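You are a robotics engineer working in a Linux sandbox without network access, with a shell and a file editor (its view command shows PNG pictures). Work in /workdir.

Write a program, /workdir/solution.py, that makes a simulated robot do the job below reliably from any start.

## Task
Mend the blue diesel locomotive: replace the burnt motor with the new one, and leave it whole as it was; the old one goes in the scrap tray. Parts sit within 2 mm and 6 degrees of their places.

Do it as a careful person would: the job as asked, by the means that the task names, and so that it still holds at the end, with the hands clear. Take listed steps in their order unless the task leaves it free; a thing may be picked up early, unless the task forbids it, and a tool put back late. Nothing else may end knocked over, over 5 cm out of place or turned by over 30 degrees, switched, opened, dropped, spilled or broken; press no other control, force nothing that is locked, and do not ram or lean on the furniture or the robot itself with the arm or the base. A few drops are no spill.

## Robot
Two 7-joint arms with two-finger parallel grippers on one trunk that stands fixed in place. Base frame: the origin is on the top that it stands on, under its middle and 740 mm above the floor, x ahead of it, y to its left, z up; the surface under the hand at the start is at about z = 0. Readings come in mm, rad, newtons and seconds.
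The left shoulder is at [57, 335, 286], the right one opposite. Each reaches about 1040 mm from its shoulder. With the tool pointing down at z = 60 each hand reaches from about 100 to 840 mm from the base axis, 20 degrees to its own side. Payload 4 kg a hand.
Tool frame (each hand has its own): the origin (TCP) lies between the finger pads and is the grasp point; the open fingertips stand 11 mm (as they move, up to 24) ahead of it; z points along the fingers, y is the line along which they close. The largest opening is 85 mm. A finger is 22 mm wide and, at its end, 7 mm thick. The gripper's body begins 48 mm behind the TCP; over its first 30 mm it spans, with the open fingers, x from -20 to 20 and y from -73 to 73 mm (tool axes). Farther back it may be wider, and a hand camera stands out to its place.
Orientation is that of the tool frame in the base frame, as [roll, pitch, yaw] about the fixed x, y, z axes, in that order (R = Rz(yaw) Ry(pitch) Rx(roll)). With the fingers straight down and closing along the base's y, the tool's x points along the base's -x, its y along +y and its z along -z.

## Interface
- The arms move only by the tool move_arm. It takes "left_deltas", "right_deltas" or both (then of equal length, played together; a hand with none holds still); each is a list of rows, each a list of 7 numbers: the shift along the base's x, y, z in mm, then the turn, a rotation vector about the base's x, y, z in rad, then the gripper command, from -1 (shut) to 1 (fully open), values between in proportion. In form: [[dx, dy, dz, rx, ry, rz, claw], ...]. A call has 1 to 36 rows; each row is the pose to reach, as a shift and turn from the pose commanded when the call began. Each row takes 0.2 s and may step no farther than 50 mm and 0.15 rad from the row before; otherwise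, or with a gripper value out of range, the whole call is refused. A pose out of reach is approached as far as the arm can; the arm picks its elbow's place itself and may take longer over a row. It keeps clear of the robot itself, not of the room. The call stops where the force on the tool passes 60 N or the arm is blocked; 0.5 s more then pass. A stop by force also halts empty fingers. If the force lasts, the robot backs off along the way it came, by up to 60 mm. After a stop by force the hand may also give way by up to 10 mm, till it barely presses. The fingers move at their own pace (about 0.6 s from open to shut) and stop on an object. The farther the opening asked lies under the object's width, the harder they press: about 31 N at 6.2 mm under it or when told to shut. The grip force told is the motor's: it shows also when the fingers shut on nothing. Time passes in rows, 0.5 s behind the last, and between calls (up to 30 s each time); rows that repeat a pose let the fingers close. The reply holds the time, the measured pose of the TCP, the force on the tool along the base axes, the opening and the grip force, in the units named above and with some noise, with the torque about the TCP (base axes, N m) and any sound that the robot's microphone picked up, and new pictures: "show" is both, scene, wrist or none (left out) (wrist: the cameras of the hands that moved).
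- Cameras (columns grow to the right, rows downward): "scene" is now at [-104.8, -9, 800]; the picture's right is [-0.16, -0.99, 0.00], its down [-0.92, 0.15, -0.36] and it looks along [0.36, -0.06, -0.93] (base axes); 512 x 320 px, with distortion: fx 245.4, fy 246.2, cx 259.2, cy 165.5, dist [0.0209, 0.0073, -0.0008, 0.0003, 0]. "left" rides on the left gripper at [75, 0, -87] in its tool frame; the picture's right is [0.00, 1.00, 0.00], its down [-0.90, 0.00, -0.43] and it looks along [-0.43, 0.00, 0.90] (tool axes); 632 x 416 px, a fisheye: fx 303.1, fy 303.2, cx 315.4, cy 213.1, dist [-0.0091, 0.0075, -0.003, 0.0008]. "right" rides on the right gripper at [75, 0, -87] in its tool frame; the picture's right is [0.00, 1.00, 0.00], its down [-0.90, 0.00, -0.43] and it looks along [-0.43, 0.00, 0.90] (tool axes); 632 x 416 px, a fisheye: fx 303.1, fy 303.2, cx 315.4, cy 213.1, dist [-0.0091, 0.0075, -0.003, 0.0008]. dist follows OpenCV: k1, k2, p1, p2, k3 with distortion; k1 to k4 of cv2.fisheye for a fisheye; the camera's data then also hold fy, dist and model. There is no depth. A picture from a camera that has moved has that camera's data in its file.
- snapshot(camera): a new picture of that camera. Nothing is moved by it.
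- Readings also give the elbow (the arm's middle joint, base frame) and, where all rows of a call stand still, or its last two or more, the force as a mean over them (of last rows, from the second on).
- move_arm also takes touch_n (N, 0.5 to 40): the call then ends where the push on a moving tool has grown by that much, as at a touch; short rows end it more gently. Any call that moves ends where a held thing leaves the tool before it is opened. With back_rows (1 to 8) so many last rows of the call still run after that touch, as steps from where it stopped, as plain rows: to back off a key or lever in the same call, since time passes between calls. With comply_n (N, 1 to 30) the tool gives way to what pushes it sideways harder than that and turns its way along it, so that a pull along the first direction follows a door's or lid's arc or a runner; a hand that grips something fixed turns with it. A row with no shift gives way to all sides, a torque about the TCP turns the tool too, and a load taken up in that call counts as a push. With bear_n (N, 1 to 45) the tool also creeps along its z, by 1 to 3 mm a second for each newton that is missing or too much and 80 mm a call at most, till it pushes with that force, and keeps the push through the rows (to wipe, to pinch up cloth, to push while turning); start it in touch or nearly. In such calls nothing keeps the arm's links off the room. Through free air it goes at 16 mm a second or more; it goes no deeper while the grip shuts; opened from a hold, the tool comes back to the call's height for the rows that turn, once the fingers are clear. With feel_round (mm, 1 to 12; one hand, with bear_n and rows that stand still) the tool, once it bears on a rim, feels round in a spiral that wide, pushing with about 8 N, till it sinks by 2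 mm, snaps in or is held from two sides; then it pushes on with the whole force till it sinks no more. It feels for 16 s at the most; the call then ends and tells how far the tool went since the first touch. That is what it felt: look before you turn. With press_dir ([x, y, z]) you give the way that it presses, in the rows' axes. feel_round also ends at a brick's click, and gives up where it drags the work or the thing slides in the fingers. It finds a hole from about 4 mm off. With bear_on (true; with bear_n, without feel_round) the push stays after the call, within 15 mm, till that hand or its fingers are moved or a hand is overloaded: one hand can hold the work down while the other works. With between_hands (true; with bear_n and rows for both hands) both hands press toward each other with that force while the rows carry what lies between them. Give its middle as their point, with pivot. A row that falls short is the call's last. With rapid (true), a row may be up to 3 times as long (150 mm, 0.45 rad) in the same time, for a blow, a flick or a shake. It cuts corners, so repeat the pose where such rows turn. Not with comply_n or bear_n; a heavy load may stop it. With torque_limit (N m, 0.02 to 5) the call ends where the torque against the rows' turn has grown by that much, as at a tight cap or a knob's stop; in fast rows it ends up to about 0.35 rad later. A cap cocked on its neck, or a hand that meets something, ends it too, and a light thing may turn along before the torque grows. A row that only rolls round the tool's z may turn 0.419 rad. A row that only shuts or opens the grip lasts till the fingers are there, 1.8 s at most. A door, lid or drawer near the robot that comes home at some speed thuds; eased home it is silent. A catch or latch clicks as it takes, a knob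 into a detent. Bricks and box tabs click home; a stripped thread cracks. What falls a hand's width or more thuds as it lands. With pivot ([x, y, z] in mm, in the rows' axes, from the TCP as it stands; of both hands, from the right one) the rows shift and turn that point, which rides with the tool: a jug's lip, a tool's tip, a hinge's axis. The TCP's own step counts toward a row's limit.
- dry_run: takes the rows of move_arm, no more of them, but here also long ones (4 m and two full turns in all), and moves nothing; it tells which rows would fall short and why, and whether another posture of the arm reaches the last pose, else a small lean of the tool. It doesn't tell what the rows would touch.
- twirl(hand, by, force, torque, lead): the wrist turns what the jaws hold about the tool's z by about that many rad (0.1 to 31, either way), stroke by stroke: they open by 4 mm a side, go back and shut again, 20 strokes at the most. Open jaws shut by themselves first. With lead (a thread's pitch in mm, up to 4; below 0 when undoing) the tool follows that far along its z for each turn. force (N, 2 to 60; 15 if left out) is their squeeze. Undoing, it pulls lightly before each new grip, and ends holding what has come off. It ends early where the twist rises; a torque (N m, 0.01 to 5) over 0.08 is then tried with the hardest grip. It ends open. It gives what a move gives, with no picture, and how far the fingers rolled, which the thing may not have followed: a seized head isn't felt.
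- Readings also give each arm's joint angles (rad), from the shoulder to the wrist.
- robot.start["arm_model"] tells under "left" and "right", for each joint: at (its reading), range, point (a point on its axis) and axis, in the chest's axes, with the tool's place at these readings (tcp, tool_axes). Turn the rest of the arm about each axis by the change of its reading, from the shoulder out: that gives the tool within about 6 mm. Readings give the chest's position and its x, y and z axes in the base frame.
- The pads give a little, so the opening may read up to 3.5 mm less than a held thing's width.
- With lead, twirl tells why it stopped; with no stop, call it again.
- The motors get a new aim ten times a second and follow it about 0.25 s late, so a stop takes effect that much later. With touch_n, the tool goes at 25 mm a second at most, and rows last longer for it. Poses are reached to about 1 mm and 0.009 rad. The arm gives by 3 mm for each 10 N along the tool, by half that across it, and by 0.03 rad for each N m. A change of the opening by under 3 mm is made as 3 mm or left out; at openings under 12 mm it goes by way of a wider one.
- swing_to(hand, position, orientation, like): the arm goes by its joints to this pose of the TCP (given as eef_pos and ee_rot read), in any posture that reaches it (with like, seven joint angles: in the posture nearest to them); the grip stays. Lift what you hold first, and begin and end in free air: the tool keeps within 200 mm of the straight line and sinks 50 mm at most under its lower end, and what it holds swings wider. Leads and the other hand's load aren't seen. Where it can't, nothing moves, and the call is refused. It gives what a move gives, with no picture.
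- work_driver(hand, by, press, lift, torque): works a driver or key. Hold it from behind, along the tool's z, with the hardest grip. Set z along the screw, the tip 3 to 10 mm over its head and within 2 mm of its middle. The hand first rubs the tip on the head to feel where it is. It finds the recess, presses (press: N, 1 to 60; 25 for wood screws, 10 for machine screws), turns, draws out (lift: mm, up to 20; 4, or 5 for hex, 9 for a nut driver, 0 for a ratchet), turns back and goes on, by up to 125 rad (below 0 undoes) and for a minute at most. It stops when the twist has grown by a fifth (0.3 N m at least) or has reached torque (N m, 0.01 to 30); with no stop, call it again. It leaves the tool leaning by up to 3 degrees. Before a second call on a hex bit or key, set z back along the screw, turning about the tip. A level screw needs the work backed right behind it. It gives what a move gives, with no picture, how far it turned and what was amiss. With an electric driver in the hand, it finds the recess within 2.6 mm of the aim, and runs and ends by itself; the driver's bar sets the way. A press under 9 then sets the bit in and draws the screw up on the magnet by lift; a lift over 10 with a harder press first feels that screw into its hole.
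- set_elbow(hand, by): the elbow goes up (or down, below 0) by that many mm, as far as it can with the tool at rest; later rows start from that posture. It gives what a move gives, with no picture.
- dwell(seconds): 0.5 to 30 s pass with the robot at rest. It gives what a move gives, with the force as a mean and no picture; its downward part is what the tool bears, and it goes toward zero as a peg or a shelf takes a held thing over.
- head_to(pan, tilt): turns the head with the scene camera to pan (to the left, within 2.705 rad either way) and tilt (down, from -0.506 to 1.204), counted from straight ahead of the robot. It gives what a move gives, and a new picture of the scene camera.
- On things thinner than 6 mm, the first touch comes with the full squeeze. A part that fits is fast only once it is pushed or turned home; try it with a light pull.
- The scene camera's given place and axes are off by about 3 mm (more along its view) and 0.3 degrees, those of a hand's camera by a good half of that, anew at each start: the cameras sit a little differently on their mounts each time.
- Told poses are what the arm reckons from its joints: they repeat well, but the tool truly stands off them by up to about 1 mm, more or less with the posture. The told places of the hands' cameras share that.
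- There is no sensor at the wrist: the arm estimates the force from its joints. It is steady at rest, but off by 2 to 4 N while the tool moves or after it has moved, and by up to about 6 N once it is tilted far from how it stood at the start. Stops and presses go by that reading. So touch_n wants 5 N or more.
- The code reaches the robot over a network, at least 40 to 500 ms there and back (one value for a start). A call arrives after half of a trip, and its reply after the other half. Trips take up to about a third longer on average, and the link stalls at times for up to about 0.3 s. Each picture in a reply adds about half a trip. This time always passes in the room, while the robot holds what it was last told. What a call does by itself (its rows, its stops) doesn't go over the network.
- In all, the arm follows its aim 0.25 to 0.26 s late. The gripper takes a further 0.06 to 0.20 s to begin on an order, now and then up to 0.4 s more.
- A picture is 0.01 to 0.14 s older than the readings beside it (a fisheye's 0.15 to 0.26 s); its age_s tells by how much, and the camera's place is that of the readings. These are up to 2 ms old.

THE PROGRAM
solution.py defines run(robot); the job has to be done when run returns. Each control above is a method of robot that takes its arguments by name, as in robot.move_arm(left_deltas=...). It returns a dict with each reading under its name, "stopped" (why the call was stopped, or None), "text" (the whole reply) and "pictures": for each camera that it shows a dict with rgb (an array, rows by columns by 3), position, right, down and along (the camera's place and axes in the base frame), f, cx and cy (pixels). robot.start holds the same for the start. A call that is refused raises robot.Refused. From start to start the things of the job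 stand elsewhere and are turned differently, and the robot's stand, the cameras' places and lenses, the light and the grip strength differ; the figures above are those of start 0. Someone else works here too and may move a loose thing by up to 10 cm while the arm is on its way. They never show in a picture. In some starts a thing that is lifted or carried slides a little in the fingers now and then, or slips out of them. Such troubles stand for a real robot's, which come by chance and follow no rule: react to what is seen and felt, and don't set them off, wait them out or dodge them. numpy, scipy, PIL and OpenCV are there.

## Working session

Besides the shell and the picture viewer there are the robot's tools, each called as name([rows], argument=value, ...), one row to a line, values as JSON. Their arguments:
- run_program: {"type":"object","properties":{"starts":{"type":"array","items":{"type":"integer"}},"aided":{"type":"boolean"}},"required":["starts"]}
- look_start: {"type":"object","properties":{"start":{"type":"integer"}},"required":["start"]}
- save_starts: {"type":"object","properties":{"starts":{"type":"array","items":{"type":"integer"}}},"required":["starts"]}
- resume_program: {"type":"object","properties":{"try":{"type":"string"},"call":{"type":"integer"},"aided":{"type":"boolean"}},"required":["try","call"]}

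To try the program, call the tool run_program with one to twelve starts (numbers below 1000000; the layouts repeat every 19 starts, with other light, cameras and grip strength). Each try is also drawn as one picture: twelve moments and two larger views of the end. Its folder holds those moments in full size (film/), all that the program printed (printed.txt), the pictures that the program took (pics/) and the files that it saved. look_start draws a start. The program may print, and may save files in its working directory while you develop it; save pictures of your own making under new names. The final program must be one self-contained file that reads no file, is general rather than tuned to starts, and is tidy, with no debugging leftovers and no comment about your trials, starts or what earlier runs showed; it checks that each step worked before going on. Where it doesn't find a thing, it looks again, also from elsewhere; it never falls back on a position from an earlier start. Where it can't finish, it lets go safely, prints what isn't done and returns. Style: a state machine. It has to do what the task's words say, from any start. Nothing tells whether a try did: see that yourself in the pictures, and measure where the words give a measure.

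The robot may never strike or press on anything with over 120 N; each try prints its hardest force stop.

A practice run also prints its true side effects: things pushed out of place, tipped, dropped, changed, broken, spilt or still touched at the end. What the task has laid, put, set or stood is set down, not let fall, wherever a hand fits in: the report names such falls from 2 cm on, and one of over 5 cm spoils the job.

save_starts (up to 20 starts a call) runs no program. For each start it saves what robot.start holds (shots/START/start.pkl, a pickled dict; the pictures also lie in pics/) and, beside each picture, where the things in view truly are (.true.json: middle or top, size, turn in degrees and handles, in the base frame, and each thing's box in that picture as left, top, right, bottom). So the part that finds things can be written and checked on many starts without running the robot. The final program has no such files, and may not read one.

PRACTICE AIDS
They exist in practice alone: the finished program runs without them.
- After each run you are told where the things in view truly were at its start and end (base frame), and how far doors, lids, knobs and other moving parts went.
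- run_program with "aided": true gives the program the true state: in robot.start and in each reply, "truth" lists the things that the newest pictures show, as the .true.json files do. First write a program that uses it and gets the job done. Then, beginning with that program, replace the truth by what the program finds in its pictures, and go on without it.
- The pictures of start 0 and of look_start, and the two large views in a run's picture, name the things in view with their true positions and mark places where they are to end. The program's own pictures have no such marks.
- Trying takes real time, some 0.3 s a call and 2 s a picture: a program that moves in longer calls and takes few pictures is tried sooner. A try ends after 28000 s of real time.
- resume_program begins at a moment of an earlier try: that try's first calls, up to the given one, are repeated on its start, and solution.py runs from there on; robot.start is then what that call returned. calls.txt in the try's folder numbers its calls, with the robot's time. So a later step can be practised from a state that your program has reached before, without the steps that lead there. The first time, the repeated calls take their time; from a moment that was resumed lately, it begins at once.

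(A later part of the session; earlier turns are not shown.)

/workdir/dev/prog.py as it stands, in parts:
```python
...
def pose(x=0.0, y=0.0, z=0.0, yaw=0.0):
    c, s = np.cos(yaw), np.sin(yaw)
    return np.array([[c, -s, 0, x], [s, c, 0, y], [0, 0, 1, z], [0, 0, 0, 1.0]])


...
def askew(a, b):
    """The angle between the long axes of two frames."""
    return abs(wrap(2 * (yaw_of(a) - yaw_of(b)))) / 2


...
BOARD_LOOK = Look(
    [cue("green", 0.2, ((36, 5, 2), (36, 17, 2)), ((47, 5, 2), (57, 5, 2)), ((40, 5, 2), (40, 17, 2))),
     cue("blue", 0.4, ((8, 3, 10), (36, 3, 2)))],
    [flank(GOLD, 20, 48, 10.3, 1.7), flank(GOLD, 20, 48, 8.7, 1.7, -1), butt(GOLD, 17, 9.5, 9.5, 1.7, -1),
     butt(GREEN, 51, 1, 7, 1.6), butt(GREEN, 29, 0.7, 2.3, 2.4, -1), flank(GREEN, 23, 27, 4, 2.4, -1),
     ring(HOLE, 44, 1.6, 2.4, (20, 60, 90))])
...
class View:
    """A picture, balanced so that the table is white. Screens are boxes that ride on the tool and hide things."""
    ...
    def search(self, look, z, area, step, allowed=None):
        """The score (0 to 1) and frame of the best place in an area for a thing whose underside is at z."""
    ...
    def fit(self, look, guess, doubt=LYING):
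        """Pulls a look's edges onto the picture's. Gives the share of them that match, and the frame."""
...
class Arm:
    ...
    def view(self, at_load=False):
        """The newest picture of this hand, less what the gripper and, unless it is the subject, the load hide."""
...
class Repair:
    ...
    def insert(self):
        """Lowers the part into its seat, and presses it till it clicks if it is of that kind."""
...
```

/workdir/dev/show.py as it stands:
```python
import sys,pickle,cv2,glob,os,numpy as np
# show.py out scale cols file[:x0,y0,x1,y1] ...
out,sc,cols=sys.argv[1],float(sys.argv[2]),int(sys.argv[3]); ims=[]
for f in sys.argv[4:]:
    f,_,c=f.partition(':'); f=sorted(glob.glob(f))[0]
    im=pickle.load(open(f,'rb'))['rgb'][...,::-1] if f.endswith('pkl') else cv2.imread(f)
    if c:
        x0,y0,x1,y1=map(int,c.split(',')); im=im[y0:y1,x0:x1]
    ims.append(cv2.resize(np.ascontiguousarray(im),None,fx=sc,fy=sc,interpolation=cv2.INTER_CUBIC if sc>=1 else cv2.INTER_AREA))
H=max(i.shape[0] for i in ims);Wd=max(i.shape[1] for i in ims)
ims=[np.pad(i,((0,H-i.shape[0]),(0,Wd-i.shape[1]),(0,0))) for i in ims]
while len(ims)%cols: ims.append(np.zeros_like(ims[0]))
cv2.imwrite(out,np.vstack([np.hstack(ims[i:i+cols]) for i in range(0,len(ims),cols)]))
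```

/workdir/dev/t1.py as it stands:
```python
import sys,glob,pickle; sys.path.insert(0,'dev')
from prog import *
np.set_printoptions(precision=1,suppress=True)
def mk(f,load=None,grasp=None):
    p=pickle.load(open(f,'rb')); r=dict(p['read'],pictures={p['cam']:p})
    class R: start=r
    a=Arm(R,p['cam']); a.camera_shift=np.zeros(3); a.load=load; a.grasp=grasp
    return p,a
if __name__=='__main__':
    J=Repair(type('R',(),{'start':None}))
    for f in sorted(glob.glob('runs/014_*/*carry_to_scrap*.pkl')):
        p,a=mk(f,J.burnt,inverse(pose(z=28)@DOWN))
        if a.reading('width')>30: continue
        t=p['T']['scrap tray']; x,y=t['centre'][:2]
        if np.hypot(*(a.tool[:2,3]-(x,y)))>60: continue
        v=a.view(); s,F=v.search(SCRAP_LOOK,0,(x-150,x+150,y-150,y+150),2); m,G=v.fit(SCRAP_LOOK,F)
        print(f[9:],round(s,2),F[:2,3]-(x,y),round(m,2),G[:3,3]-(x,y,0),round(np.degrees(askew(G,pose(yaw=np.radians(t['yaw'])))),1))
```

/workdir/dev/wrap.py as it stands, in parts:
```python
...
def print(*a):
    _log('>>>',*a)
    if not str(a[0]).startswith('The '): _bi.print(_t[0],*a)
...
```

View /tmp/a.png

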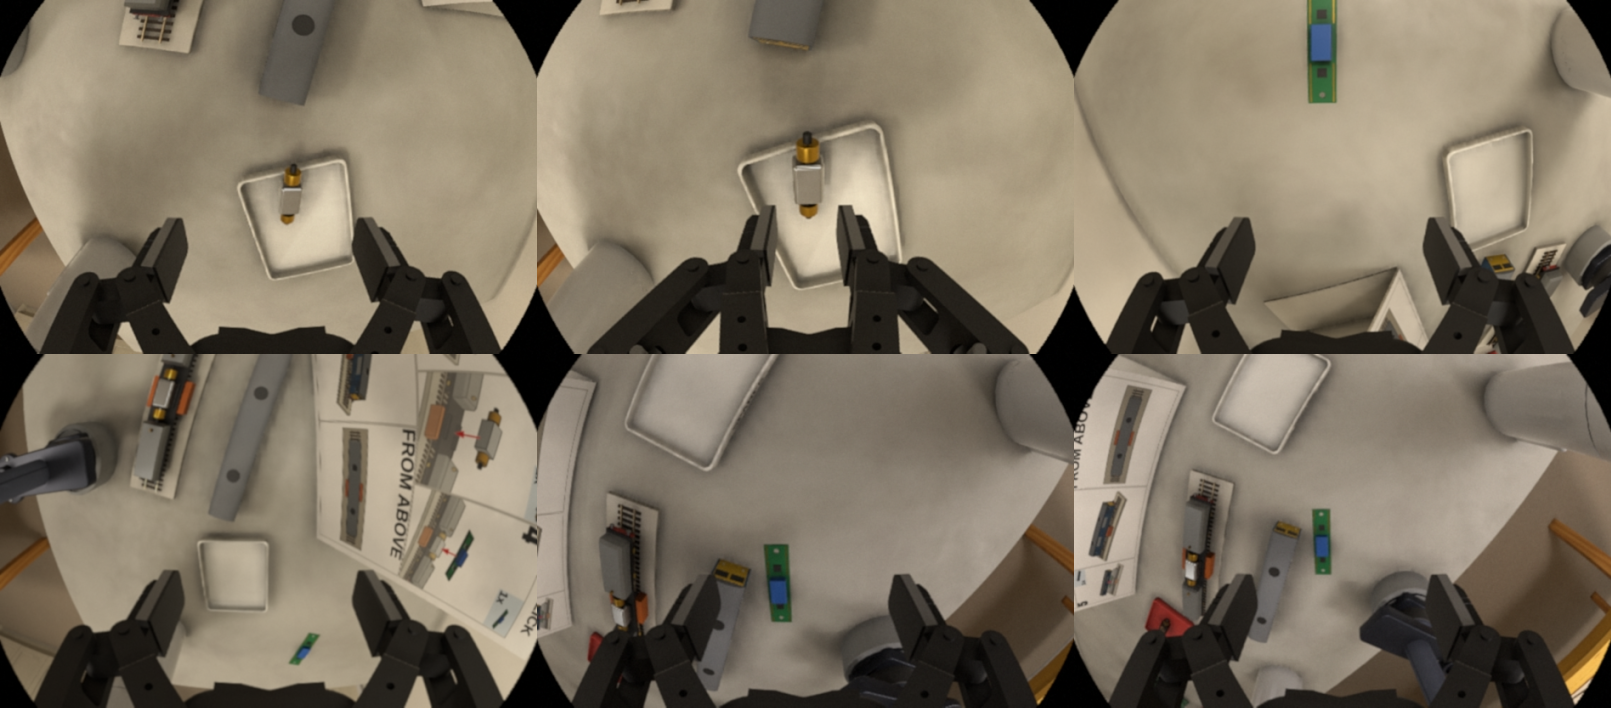

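```bash
cd /workdir; cat > dev/t2.py <<'E'
import sys,glob,pickle; sys.path.insert(0,'dev')
from t1 import *
for f,look,n in [(f'runs/019_start35/{k}_*',BOARD_LOOK,'circuit board') for k in (25,27,28,29,30,31,32)]+[(f'runs/019_start12/{k}_*',BOARD_LOOK,'circuit board') for k in (27,28,29)]:
    f=glob.glob(f)[0]; p=pickle.load(open(f,'rb'))
    t=p['T'][n]; x,y=t['centre'][:2]
    v=View(p) if p['cam']=='scene' else mk(f)[1].view()
    s,F=v.search(look,0,(x-60,x+60,y-60,y+60),2); m,G=v.fit(look,F)
    print(f[9:],p['cam'],np.array(p['position']),round(s,2),F[:2,3]-(x,y),round(np.degrees(askew(F,pose(yaw=np.radians(t['yaw'])))),1),round(m,2),G[:3,3]-(x,y,0),round(np.degrees(askew(G,pose(yaw=np.radians(t['yaw'])))),1))
E
python3 dev/t2.py; grep -n "weak fit BOARD" runs/019_start35/log.txt runs/019_start12/log.txt| head -30 | cut -c1-120;  python3 dev/show.py /tmp/a.png 4 3 runs/019_start35/25_*.pkl:250,120,400,320 runs/019_start35/27_*.pkl:210,160,360,360 runs/019_start35/28_*.pkl:190,120,340,320
```

```text
start35/25_find_circuit.pkl left [ 223.  -160.5  216.8] 1.0 [2. 0.] 1.0 0.76 [ 0.8 -0.4 -1.7] 0.2
start35/27_find_circuit.pkl left [ 223.8 -162.3  216.9] 1.0 [2. 0.] 1.0 0.59 [ 1.7  1.2 -1. ] 3.1
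start35/28_find_circuit.pkl left [ 224.6 -161.5  318.2] 1.0 [2. 0.] 1.0 0.56 [ 2.2  0.9 -1.2] 2.6
start35/29_find_circuit.pkl scene [-100.6   -0.   802.8] 0.98 [6. 4.] 1.0 0.54 [6.9 3.9 0.1] 0.6
start35/30_find_circuit.pkl right [259.9  27.  327.6] 0.98 [2. 2.] 1.0 0.91 [ 1.4  1.5 -0.5] 0.2
start35/31_find_circuit.pkl right [118.4  55.6 218.7] 1.0 [2. 2.] 1.0 0.91 [1.2 2.4 1.1] 0.1
start35/32_find_circuit.pkl right [111.8  53.5 218.3] 1.0 [0. 2.] 1.0 0.91 [1.  2.4 0.4] 0.1
start12/27_find_circuit.pkl left [ 324.5 -360.1  218.1] 0.86 [4. 4.] 4.0 0.94 [ 2.2 -0.5 -1.4] 0.1
start12/28_find_circuit.pkl right [258.8  26.  328.1] 0.5 [-10.  16.] 14.0 0.6 [-10.5  10.3   2.4] 14.1
start12/29_find_circuit.pkl right [ 355.1 -313.3  219.1] 0.99 [0. 2.] 2.0 0.92 [-0.7  1.4 -1.8] 0.4
runs/019_start35/log.txt:41:      weak fit BOARD_LOOK 0.76 pic25 [181.8 -99.1  -3.6]
runs/019_start35/log.txt:44:      weak fit BOARD_LOOK 0.12 pic26 [ 178.  -106.2   -5.3]
runs/019_start35/log.txt:48:      weak fit BOARD_LOOK 0.59 pic27 [155.  -11.   -1.9]
runs/019_start35/log.txt:49:      weak fit BOARD_LOOK 0.57 pic28 [155.2 -11.   -2.7]
runs/019_start35/log.txt:50:      weak fit BOARD_LOOK 0.47 pic28 [157.8 -17.5  13.8]
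runs/019_start35/log.txt:51:      weak fit BOARD_LOOK 0.35 pic28 [158.2 -23.8  32.8]
runs/019_start35/log.txt:52:      weak fit BOARD_LOOK 0.3 pic28 [169.7 -38.8  42.9]
runs/019_start35/log.txt:53:      weak fit BOARD_LOOK 0.4 pic31 [144.7   9.2  35.3]
runs/019_start35/log.txt:54:      weak fit BOARD_LOOK 0.38 pic31 [143.9  10.6  38.3]
runs/019_start35/log.txt:55:      weak fit BOARD_LOOK 0.44 pic32 [141.9   5.8  32.3]
runs/019_start35/log.txt:56:      weak fit BOARD_LOOK 0.42 pic32 [143.6   8.5  34.3]
runs/019_start35/log.txt:68:      weak fit BOARD_LOOK 0.42 pic38 [143.9   8.5  33.8]
runs/019_start35/log.txt:69:      weak fit BOARD_LOOK 0.42 pic38 [142.8  10.2  37.1]
runs/019_start35/log.txt:79:      weak fit BOARD_LOOK 0.44 pic42 [ 461.  -220.9   32.2]
runs/019_start35/log.txt:80:      weak fit BOARD_LOOK 0.38 pic42 [ 456.9 -203.6   36.7]
runs/019_start12/log.txt:42:      weak fit BOARD_LOOK 0.11 pic26 [ 342.8 -285.6   -1.9]
```

View /tmp/a.png

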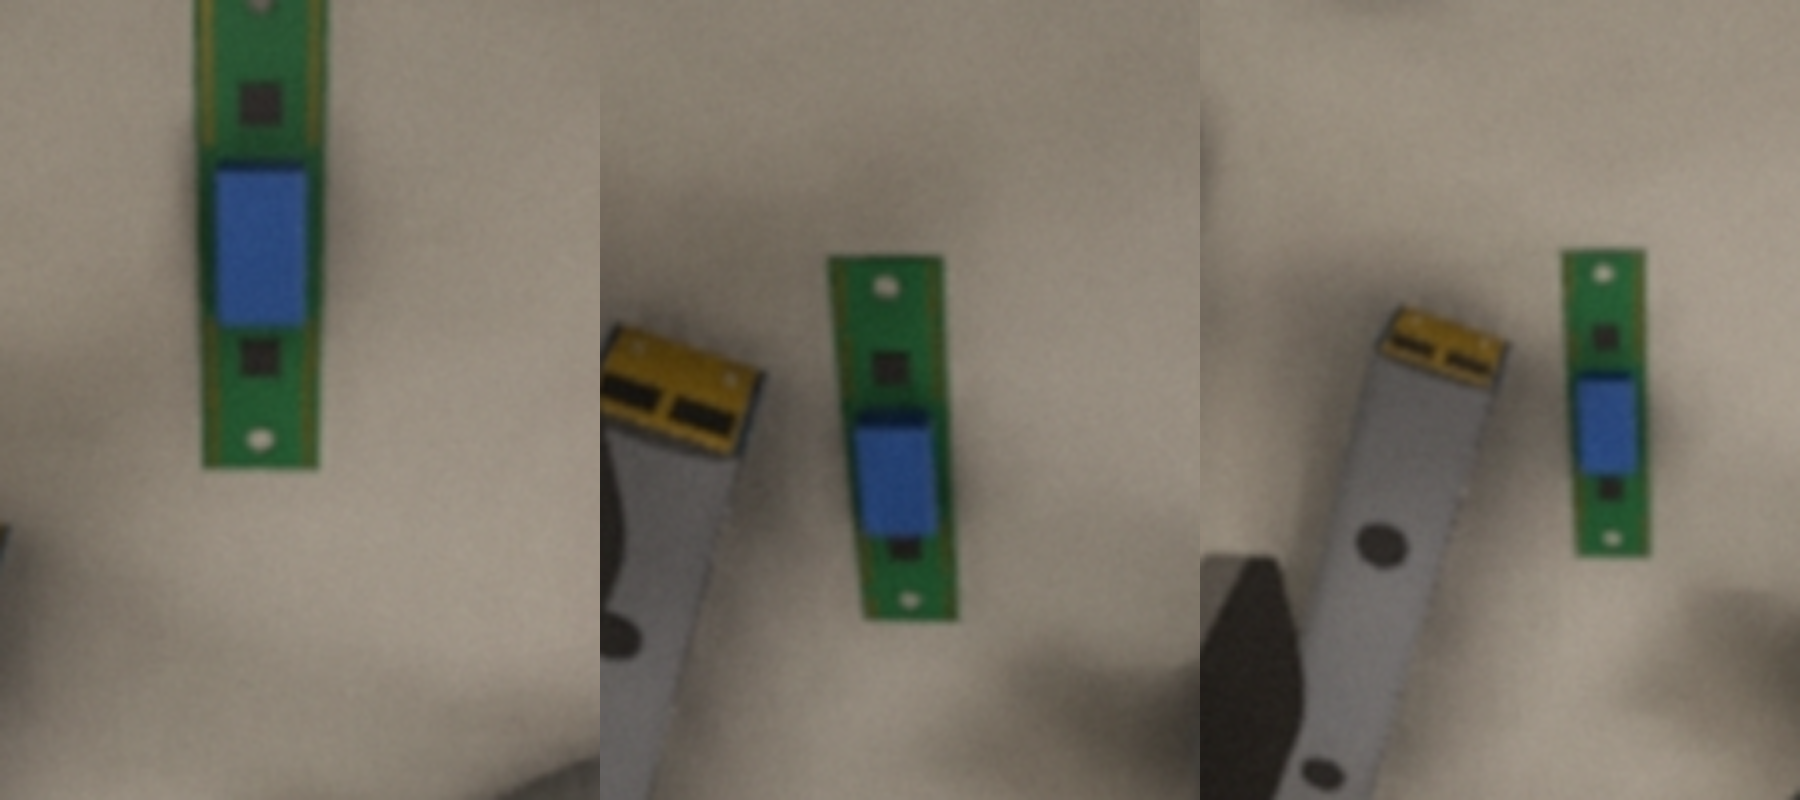

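```bash
cd /workdir/dev && wc -l p1.py p2.py wrap.py mk.sh && cat mk.sh && cat p1.py
```

```text
  322 p1.py
  796 p2.py
   83 wrap.py
    4 mk.sh
 1205 total
#!/bin/bash
cd /workdir; cat dev/p1.py dev/p2.py > dev/prog.py
if [ "$1" = clean ]; then cp dev/prog.py solution.py; else cat dev/prog.py dev/wrap.py $1 > solution.py; fi
python3 -m py_compile solution.py && wc -l solution.py
"""Replaces the burnt motor of the diesel locomotive.

Body and circuit board are lifted off and laid aside, the burnt motor goes into the scrap tray, the new one into
its seat, and board and body are pressed back on till they click. Lengths are in mm, angles in rad. The frame of a
thing lies in the middle of its underside, with x along it.
"""
import cv2
import numpy as np
from scipy.spatial.transform import Rotation

# ---------------------------------------------------------------------------------------------------- geometry

DOWN = np.diag([1.0, -1.0, -1.0, 1.0])
inverse = np.linalg.inv


def pose(x=0.0, y=0.0, z=0.0, yaw=0.0):
    c, s = np.cos(yaw), np.sin(yaw)
    return np.array([[c, -s, 0, x], [s, c, 0, y], [0, 0, 1, z], [0, 0, 0, 1.0]])


def twist(shift=(0, 0, 0), turn=(0, 0, 0)):
    frame = pose(*shift)
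    frame[:3, :3] = Rotation.from_rotvec(turn).as_matrix()
    return frame


def apply(frame, points):
    return np.asarray(points, float) @ frame[:3, :3].T + frame[:3, 3]


def yaw_of(frame):
    return np.arctan2(frame[1, 0], frame[0, 0])


def wrap(angle):
    return (angle + np.pi) % (2 * np.pi) - np.pi


def lifted(frame, by):
    return pose(z=by) @ frame


def at_height(frame, z):
    return lifted(frame, z - frame[2, 3])


def apart(a, b):
    return np.linalg.norm(a[:2, 3] - b[:2, 3])


def askew(a, b):
    """The angle between the long axes of two frames."""
    return abs(wrap(2 * (yaw_of(a) - yaw_of(b)))) / 2


def facing(frame, like):
    """The frame or its half turn, whichever heads more like the other frame."""
    return frame if frame[:2, 0] @ like[:2, 0] >= 0 else frame @ pose(yaw=np.pi)


def grid(x0, x1, y0, y1, step):
    return np.stack(np.meshgrid(np.arange(x0, x1, step), np.arange(y0, y1, step), indexing="ij"), -1)


def raised(xy, z):
    return np.concatenate([xy, np.full(xy.shape[:-1] + (1,), float(z))], -1)


def distance_to(frame, size, xy):
    """How far points lie from a rectangle."""
    local = np.abs((xy - frame[:2, 3]) @ frame[:2, :2])
    return np.linalg.norm(np.maximum(local - np.array(size[:2]) / 2, 0), axis=-1)


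def beyond_rim(frame, size, xy):
    """How far points lie outside a rectangle's rim; inside it, below zero."""
    return (np.abs((xy - frame[:2, 3]) @ frame[:2, :2]) - np.array(size[:2]) / 2).max(-1)


# ---------------------------------------------------------------------------------------------------- looks

DARK, LIGHT = (-1 / 3, -1 / 3, -1 / 3), (1 / 3, 1 / 3, 1 / 3)
GREEN, HOLE, GOLD, BRASS, RED = (-1, 1, 0), (0.5, -1, 0), (1, 0, 0), (0, 1, -1), (1, -1, 0)
BOTH, NEAR, FAR = (1, -1), (1,), (-1,)


def tints(colours):
    """Measures of white-balanced colours whose contrasts hold in light and shade."""
    r, g, b = np.moveaxis(colours, -1, 0)
    level = (r + g + b) / 3 + 0.03
    return {"light": np.log(level), "dark": -np.log(level), "green": (g - np.maximum(r, b)) / level,
            "blue": (b - r) / level, "brass": (np.minimum(r, g) - b) / level, "red": (r - g) / level}


def cue(tint, full, *pairs, sides=BOTH):
    """At either end of a thing, the tint at a point exceeds that at a second point, or a number, by `full`."""
    def mirrored(p, sx, sy):
        return (p[0] * sx, p[1] * sy, p[2]) if isinstance(p, tuple) else p
    return [(tint, full, [(mirrored(a, sx, sy), mirrored(b, sx, sy)) for a, b in pairs for sy in sides])
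            for sx in BOTH]


def edge(channel, points, normals, tangents=None, ends=BOTH):
    """Rows of point, normal, tangent and the colour channel that falls along the normal, for both sides."""
    normals = np.broadcast_to(normals, np.shape(points))
    tangents = np.cross((0, 0, 1), normals) if tangents is None else tangents
    rows = np.hstack([points, normals, tangents, np.tile(channel, (len(points), 1))])
    return np.vstack([rows * ([sx, sy, 1] * 3 + [1, 1, 1]) for sx in ends for sy in BOTH])


def flank(channel, x0, x1, y, z, out=1, ends=BOTH):
    return edge(channel, np.linspace((x0, y, z), (x1, y, z), int((x1 - x0) / 4) + 2), (0, out, 0), ends=ends)


def butt(channel, x, y0, y1, z, out=1):
    return edge(channel, np.linspace((x, y0, z), (x, y1, z), int((y1 - y0) / 1.5) + 1), (out, 0, 0))


def ring(channel, x, z, radius, degrees, ends=BOTH):
    angles = np.radians(degrees)
    normals = np.c_[np.cos(angles), np.sin(angles), 0 * angles]
    return edge(channel, normals * radius + (x, 0, z), normals, ends=ends)


def wheel_rim(x, out, ends):
    angles = np.radians((5, 18, 31, 44))
    s, c = np.sin(angles), np.cos(angles)
    return edge(BRASS, np.c_[0 * s + x, 7 * s, 8 + 7 * c], (out, 0, 0), np.c_[0 * s, c, -s], ends)


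def on_sheet(x, up):
    """A point on the face of the leaflet, which leans back from its foot."""
    return x, up * 0.5 - 89, round(up * 0.866)


class Look:
    """Cues find a thing in a picture; edges then tell its place exactly. Its near end is the camera's."""

    def __init__(self, cues, edges=(), enough=0.7):
        self.enough = enough             # the score that makes a place worth measuring
        self.cues = [group for groups in cues for group in groups]
        self.edges = np.vstack(edges) if edges else None


# The roof with its two dark fans.
BODY_LOOK = Look(
    [cue("dark", 0.4, ((52, 0, 36), (63, 0, 36)), ((48, 0, 36), (37, 0, 36)), ((50, 2, 36), (50, 12, 36))),
     cue("blue", 0.08, ((10, 8, 36), 0.0), ((30, 8, 36), 0.0), ((75, 8, 36), 0.0), ((95, 8, 36), 0.0))],
    [ring(DARK, 50, 36, 8, np.arange(7.5, 180, 15))])
# The green plate with its blue block, gold tracks, chips and holes.
BOARD_LOOK = Look(
    [cue("green", 0.2, ((36, 5, 2), (36, 17, 2)), ((47, 5, 2), (57, 5, 2)), ((40, 5, 2), (40, 17, 2))),
     cue("blue", 0.4, ((8, 3, 10), (36, 3, 2)))],
    [flank(GOLD, 20, 48, 10.3, 1.7), flank(GOLD, 20, 48, 8.7, 1.7, -1), butt(GOLD, 17, 9.5, 9.5, 1.7, -1),
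     butt(GREEN, 51, 1, 7, 1.6), butt(GREEN, 29, 0.7, 2.3, 2.4, -1), flank(GREEN, 23, 27, 4, 2.4, -1),
     ring(HOLE, 44, 1.6, 2.4, (20, 60, 90))])
# Two brass flywheels, and between them a bright or a scorched can.
WHEELS = cue("brass", 0.35, ((24, 2, 13), (24, 14, 8)), ((24, 2, 13), (6, 2, 16)), ((24, 2, 13), (44, 2, 8)))
WHEEL_EDGES = [flank(BRASS, 22, 27, 6.8, 8), wheel_rim(18.7, -1, NEAR), wheel_rim(29, 1, FAR)]
NEW_LOOK = Look([WHEELS, cue("light", 0.5, ((7, 3, 16), -0.9))], WHEEL_EDGES)
BURNT_LOOK = Look([WHEELS, cue("dark", 0.5, ((7, 3, 16), 0.3))], WHEEL_EDGES)
# The stand's orange jaws, and the grey blocks with their pins. This frame lies on the table.
CHASSIS_LOOK = Look(
    [cue("red", 0.4, ((13, 21.5, 25), (13, 33, 25)), ((13, 21.5, 25), (30, 21.5, 25)), ((13, 21.5, 25), (13, 11, 25))),
     cue("blue", 0.06, ((60, 8, 47), 0.0), ((75, 8, 47), 0.0), ((92, 8, 47), 0.0))],
    [flank(DARK, 45, 100, 17.3, 29), butt(LIGHT, 38, 1, 11.5, 47, -1),
     ring(BRASS, 44, 47.3, 2, (0, 40, 80), NEAR), ring(BRASS, 44, 47.3, 2, (100, 140, 180), FAR)])
SCRAP_LOOK = Look(
    [cue("red", 0.6, ((56, 10, 12), (76, 10, 12)), ((56, 40, 12), (76, 40, 12))),
     cue("red", 0.6, ((20, 41, 12), (20, 61, 12)), ((54, 41, 12), (54, 61, 12)))],
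    [flank(RED, 5, 55, 50, 15), butt(RED, 65, 5, 40, 15)], enough=0.5)
# The white sheet with its line of title.
LEAFLET_LOOK = Look(
    [cue("light", 0.2, *[(on_sheet(x, 16), (x, -103, 0)) for x in (30, 80, 140, 185)], sides=NEAR),
     cue("light", 0.2, *[(on_sheet(196, up), on_sheet(224, up)) for up in (16, 110, 215)], sides=NEAR),
     cue("dark", 0.2, *[(on_sheet(x, 284), on_sheet(x, 215)) for x in (20, 55, 90, 125, 160)], sides=NEAR)])


# ---------------------------------------------------------------------------------------------------- seeing

LYING = (5, 5, 3, 1e-3, 1e-3, 0.07)      # doubt in x, y, z, roll, pitch and yaw of a thing that lies flat
FALLEN = (5, 5, 6, 1e-3, 1e-3, 0.07)
HELD = (3, 2, 6, 1e-3, 0.02, 0.02)


class View:
    """A picture, balanced so that the table is white. Screens are boxes that ride on the tool and hide things."""

    def __init__(self, picture, shift=(0, 0, 0), tool=None, screens=()):
        self.picture, self.tool, self.screens = picture, tool, screens
        self.eye = np.add(picture["position"], shift)
        self.axes = np.array([picture["right"], picture["down"], picture["along"]], float)
        self.rgb = picture["rgb"].astype(np.float32)
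        table = raised(grid(60, 480, -480, 480, 8), 0)
        colours = self.colours(table)[self.shows(table)]
        if len(colours) < 100:
            colours = self.rgb.reshape(-1, 3)
        level = colours.sum(1)
        low, high = np.percentile(level, (50, 90))
        self.rgb /= np.median(colours[(level >= low) & (level <= high)], 0) + 1

    def pixels(self, points):
        x, y, z = np.moveaxis((points - self.eye) @ self.axes.T, -1, 0)
        p, k = self.picture, list(self.picture["dist"])
        if p["model"] == "fisheye":
            r = np.hypot(x, y) + 1e-9
            angle = np.arctan2(r, z)
            scale = angle * np.polyval(k[::-1] + [1], angle ** 2) / r
            x, y = x * scale, y * scale
        else:
            x, y = x / z, y / z
            r2 = x * x + y * y
            scale = np.polyval([k[4], k[1], k[0], 1], r2)
            x, y = (x * scale + 2 * k[2] * x * y + k[3] * (r2 + 2 * x * x),
                    y * scale + 2 * k[3] * x * y + k[2] * (r2 + 2 * y * y))
        return np.stack([p["f"] * x + p["cx"], p["fy"] * y + p["cy"]], -1)

    def colours(self, points):
        uv = self.pixels(points).astype(np.float32)
        return cv2.remap(self.rgb, uv[..., 0], uv[..., 1], cv2.INTER_LINEAR, borderMode=cv2.BORDER_REPLICATE)

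    def shows(self, points):
        uv, size = self.pixels(points), np.array(self.rgb.shape[1::-1])
        shown = ((uv > 2) & (uv < size - 3)).all(-1) & (np.linalg.norm(uv - size / 2, axis=-1) < 0.49 * size[0])
        if self.screens:
            eye = apply(inverse(self.tool), self.eye)
            rays = apply(inverse(self.tool), points) - eye + 1e-9
            for low, high in self.screens:
                a, b = (np.array(low) - eye) / rays, (np.array(high) - eye) / rays
                enter = np.minimum(a, b).max(-1)
                shown &= (enter > np.maximum(a, b).min(-1)) | (enter > 1) | (enter < 0)
        return shown

    def search(self, look, z, area, step, allowed=None):
        """The score (0 to 1) and frame of the best place in an area for a thing whose underside is at z."""
        points = [p for _, _, pairs in look.cues for pair in pairs for p in pair if isinstance(p, tuple)]
        rim = int(max(np.hypot(*p[:2]) for p in points) / step) + 2
        cells = grid(*np.add(area, np.array([-1, 1, -1, 1]) * rim * step), step)
        places = cells[rim:-rim, rim:-rim]
        layers = {}
        for height in {p[2] for p in points}:
            plane = raised(cells, z + height)
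            colours = cv2.GaussianBlur(self.colours(plane), (0, 0), 0.6)
            colours[~self.shows(plane)] = np.nan
            layers[height] = tints(colours)

        def tint_at(tint, point, turn):
            if not isinstance(point, tuple):
                return point
            i, j = np.rint(apply(turn, point)[:2] / step).astype(int) + rim
            return layers[point[2]][tint][i:i + places.shape[0], j:j + places.shape[1]]

        mask = allowed(places) if allowed else 1
        best = (-1.0, None)
        for yaw in np.radians(np.arange(-180, 0, 3)):
            turn, total = pose(yaw=yaw), 0
            for tint, full, pairs in look.cues:
                contrasts = [(tint_at(tint, a, turn) - tint_at(tint, b, turn)) * (2 / full) for a, b in pairs]
                met = sum(np.nan_to_num(np.tanh(contrast), nan=0.3) for contrast in contrasts)
                total = total + np.log(np.maximum(met / len(pairs), 0.03))
            score = cv2.GaussianBlur(np.exp(total / len(look.cues)), (0, 0), 0.7) * mask
            i, j = np.unravel_index(score.argmax(), score.shape)
            if score[i, j] > best[0]:
                best = (float(score[i, j]), pose(*places[i, j], z, yaw))
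        return best

    def probe(self, edges, frame, span):
        """For each edge point: how its channel falls across the edge, and how the edge shifts with the frame."""
        points, normals, tangents, channels = np.split(edges, 4, axis=1)
        offsets = np.arange(-span - 0.6, span + 0.7, 0.2)
        lines = points[:, None] + offsets[:, None] * normals[:, None]
        profile = sum(np.einsum("nkc,nc->nk", self.colours(apply(frame, lines + s * tangents[:, None])), channels)
                      for s in (-0.6, 0, 0.6)) / 3
        fall = cv2.GaussianBlur(-np.gradient(profile, 0.2, axis=1), (9, 1), 1.5)[:, 3:-3]
        shown = self.shows(apply(frame, lines[:, 3:-3]))
        spots = apply(frame, points)
        scale = np.linalg.norm(self.pixels(apply(frame, points + normals)) - self.pixels(spots), axis=1)
        pull = np.cross(tangents, (spots - self.eye) @ frame[:3, :3])
        pull /= (pull * normals).sum(1, keepdims=True)
        slopes = np.hstack([pull, np.cross(points, pull)])
        return offsets[3:-3], fall * shown / scale[:, None], shown.all(1), scale, slopes

    def fit(self, look, guess, doubt=LYING):
        """Pulls a look's edges onto the picture's. Gives the share of them that match, and the frame."""
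        flip = pose(yaw=np.pi * (guess[:3, 0] @ (self.eye - guess[:3, 3]) < 0))
        frame, doubt, total = guess @ flip, np.array(doubt), np.zeros(6)
        for freedoms, width in (([1, 5], 1.3), ([0, 2], 1.6), ([1, 5], 0.4), ([0, 2], 0.6)):
            offsets, fall, _, scale, slopes = self.probe(look.edges, frame, 14)
            merit = cv2.GaussianBlur(np.sqrt(np.maximum(fall, 0)), (15, 1), 2 * width) * scale[:, None]
            trials = np.zeros((41 * 41, 6))
            trials[:, freedoms] = grid(-20, 21, -20, 21, 1).reshape(-1, 2) / 20 * width * doubt[freedoms]
            index = np.clip(np.rint((trials @ slopes.T - offsets[0]) / 0.2).astype(int), 0, len(offsets) - 1)
            sums = merit[np.arange(len(merit)), index].sum(1) + 1e-6
            change = trials[(sums * (1 - 0.01 * (((trials + total) / doubt) ** 2).sum(1))).argmax()]
            frame, total = frame @ twist(change[:3], change[3:]), total + change
        # A seventh freedom lets both flanks swell alike, as blur and a slanting view make them do.
        flanks = np.abs(look.edges[:, 4:5]) > 0.99
        stiffness = np.diag(np.r_[doubt, 0.5] ** -2)
        for span in (1.6, 1.2, 1.2):
            offsets, fall, seen, scale, slopes = self.probe(look.edges, frame, span)
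            k = 1 + (fall * np.exp(-0.5 * (offsets / span) ** 2))[:, 1:-1].argmax(1)
            before, peak, after = (fall[np.arange(len(k)), k + d] for d in (-1, 0, 1))
            miss = offsets[k] + 0.1 * np.clip((before - after) / np.minimum(before - 2 * peak + after, -1e-6), -3, 3)
            strong = seen * np.clip(peak / 0.02, 0, 1) ** 2
            slopes, change = np.hstack([slopes, flanks]), np.zeros(7)
            for _ in range(6):
                left = miss - slopes @ change
                weights = strong * (scale / 0.7) ** 2 / (1 + (left / (0.4 * span)) ** 2) ** 2
                change = np.linalg.solve(slopes.T @ (slopes * weights[:, None]) + stiffness,
                                         slopes.T @ (weights * miss) - stiffness @ np.r_[total, 0])
            frame, total = frame @ twist(change[:3], change[3:6]), total + change[:6]
        matched = strong * (np.abs(left) * np.minimum(scale, 1.5) < 0.7)
        return matched.sum() / max(seen.sum(), 0.4 * len(seen)), frame @ flip

    def bare_room(self, cells, step):
        """For each cell of the table, how far it lies from anything that is not bare table."""
        plane = raised(cells, 0)
        colours = cv2.GaussianBlur(self.colours(plane), (0, 0), 0.8)
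        slope = np.hypot(*np.gradient(np.log(colours + 0.05), axis=(0, 1))).max(-1)
        bare = (slope < 0.05) & (np.ptp(colours, axis=-1) < 0.15) & (colours.mean(-1) > 0.45) & self.shows(plane)
        return step * cv2.distanceTransform(bare.astype(np.uint8), cv2.DIST_L2, 5)
```

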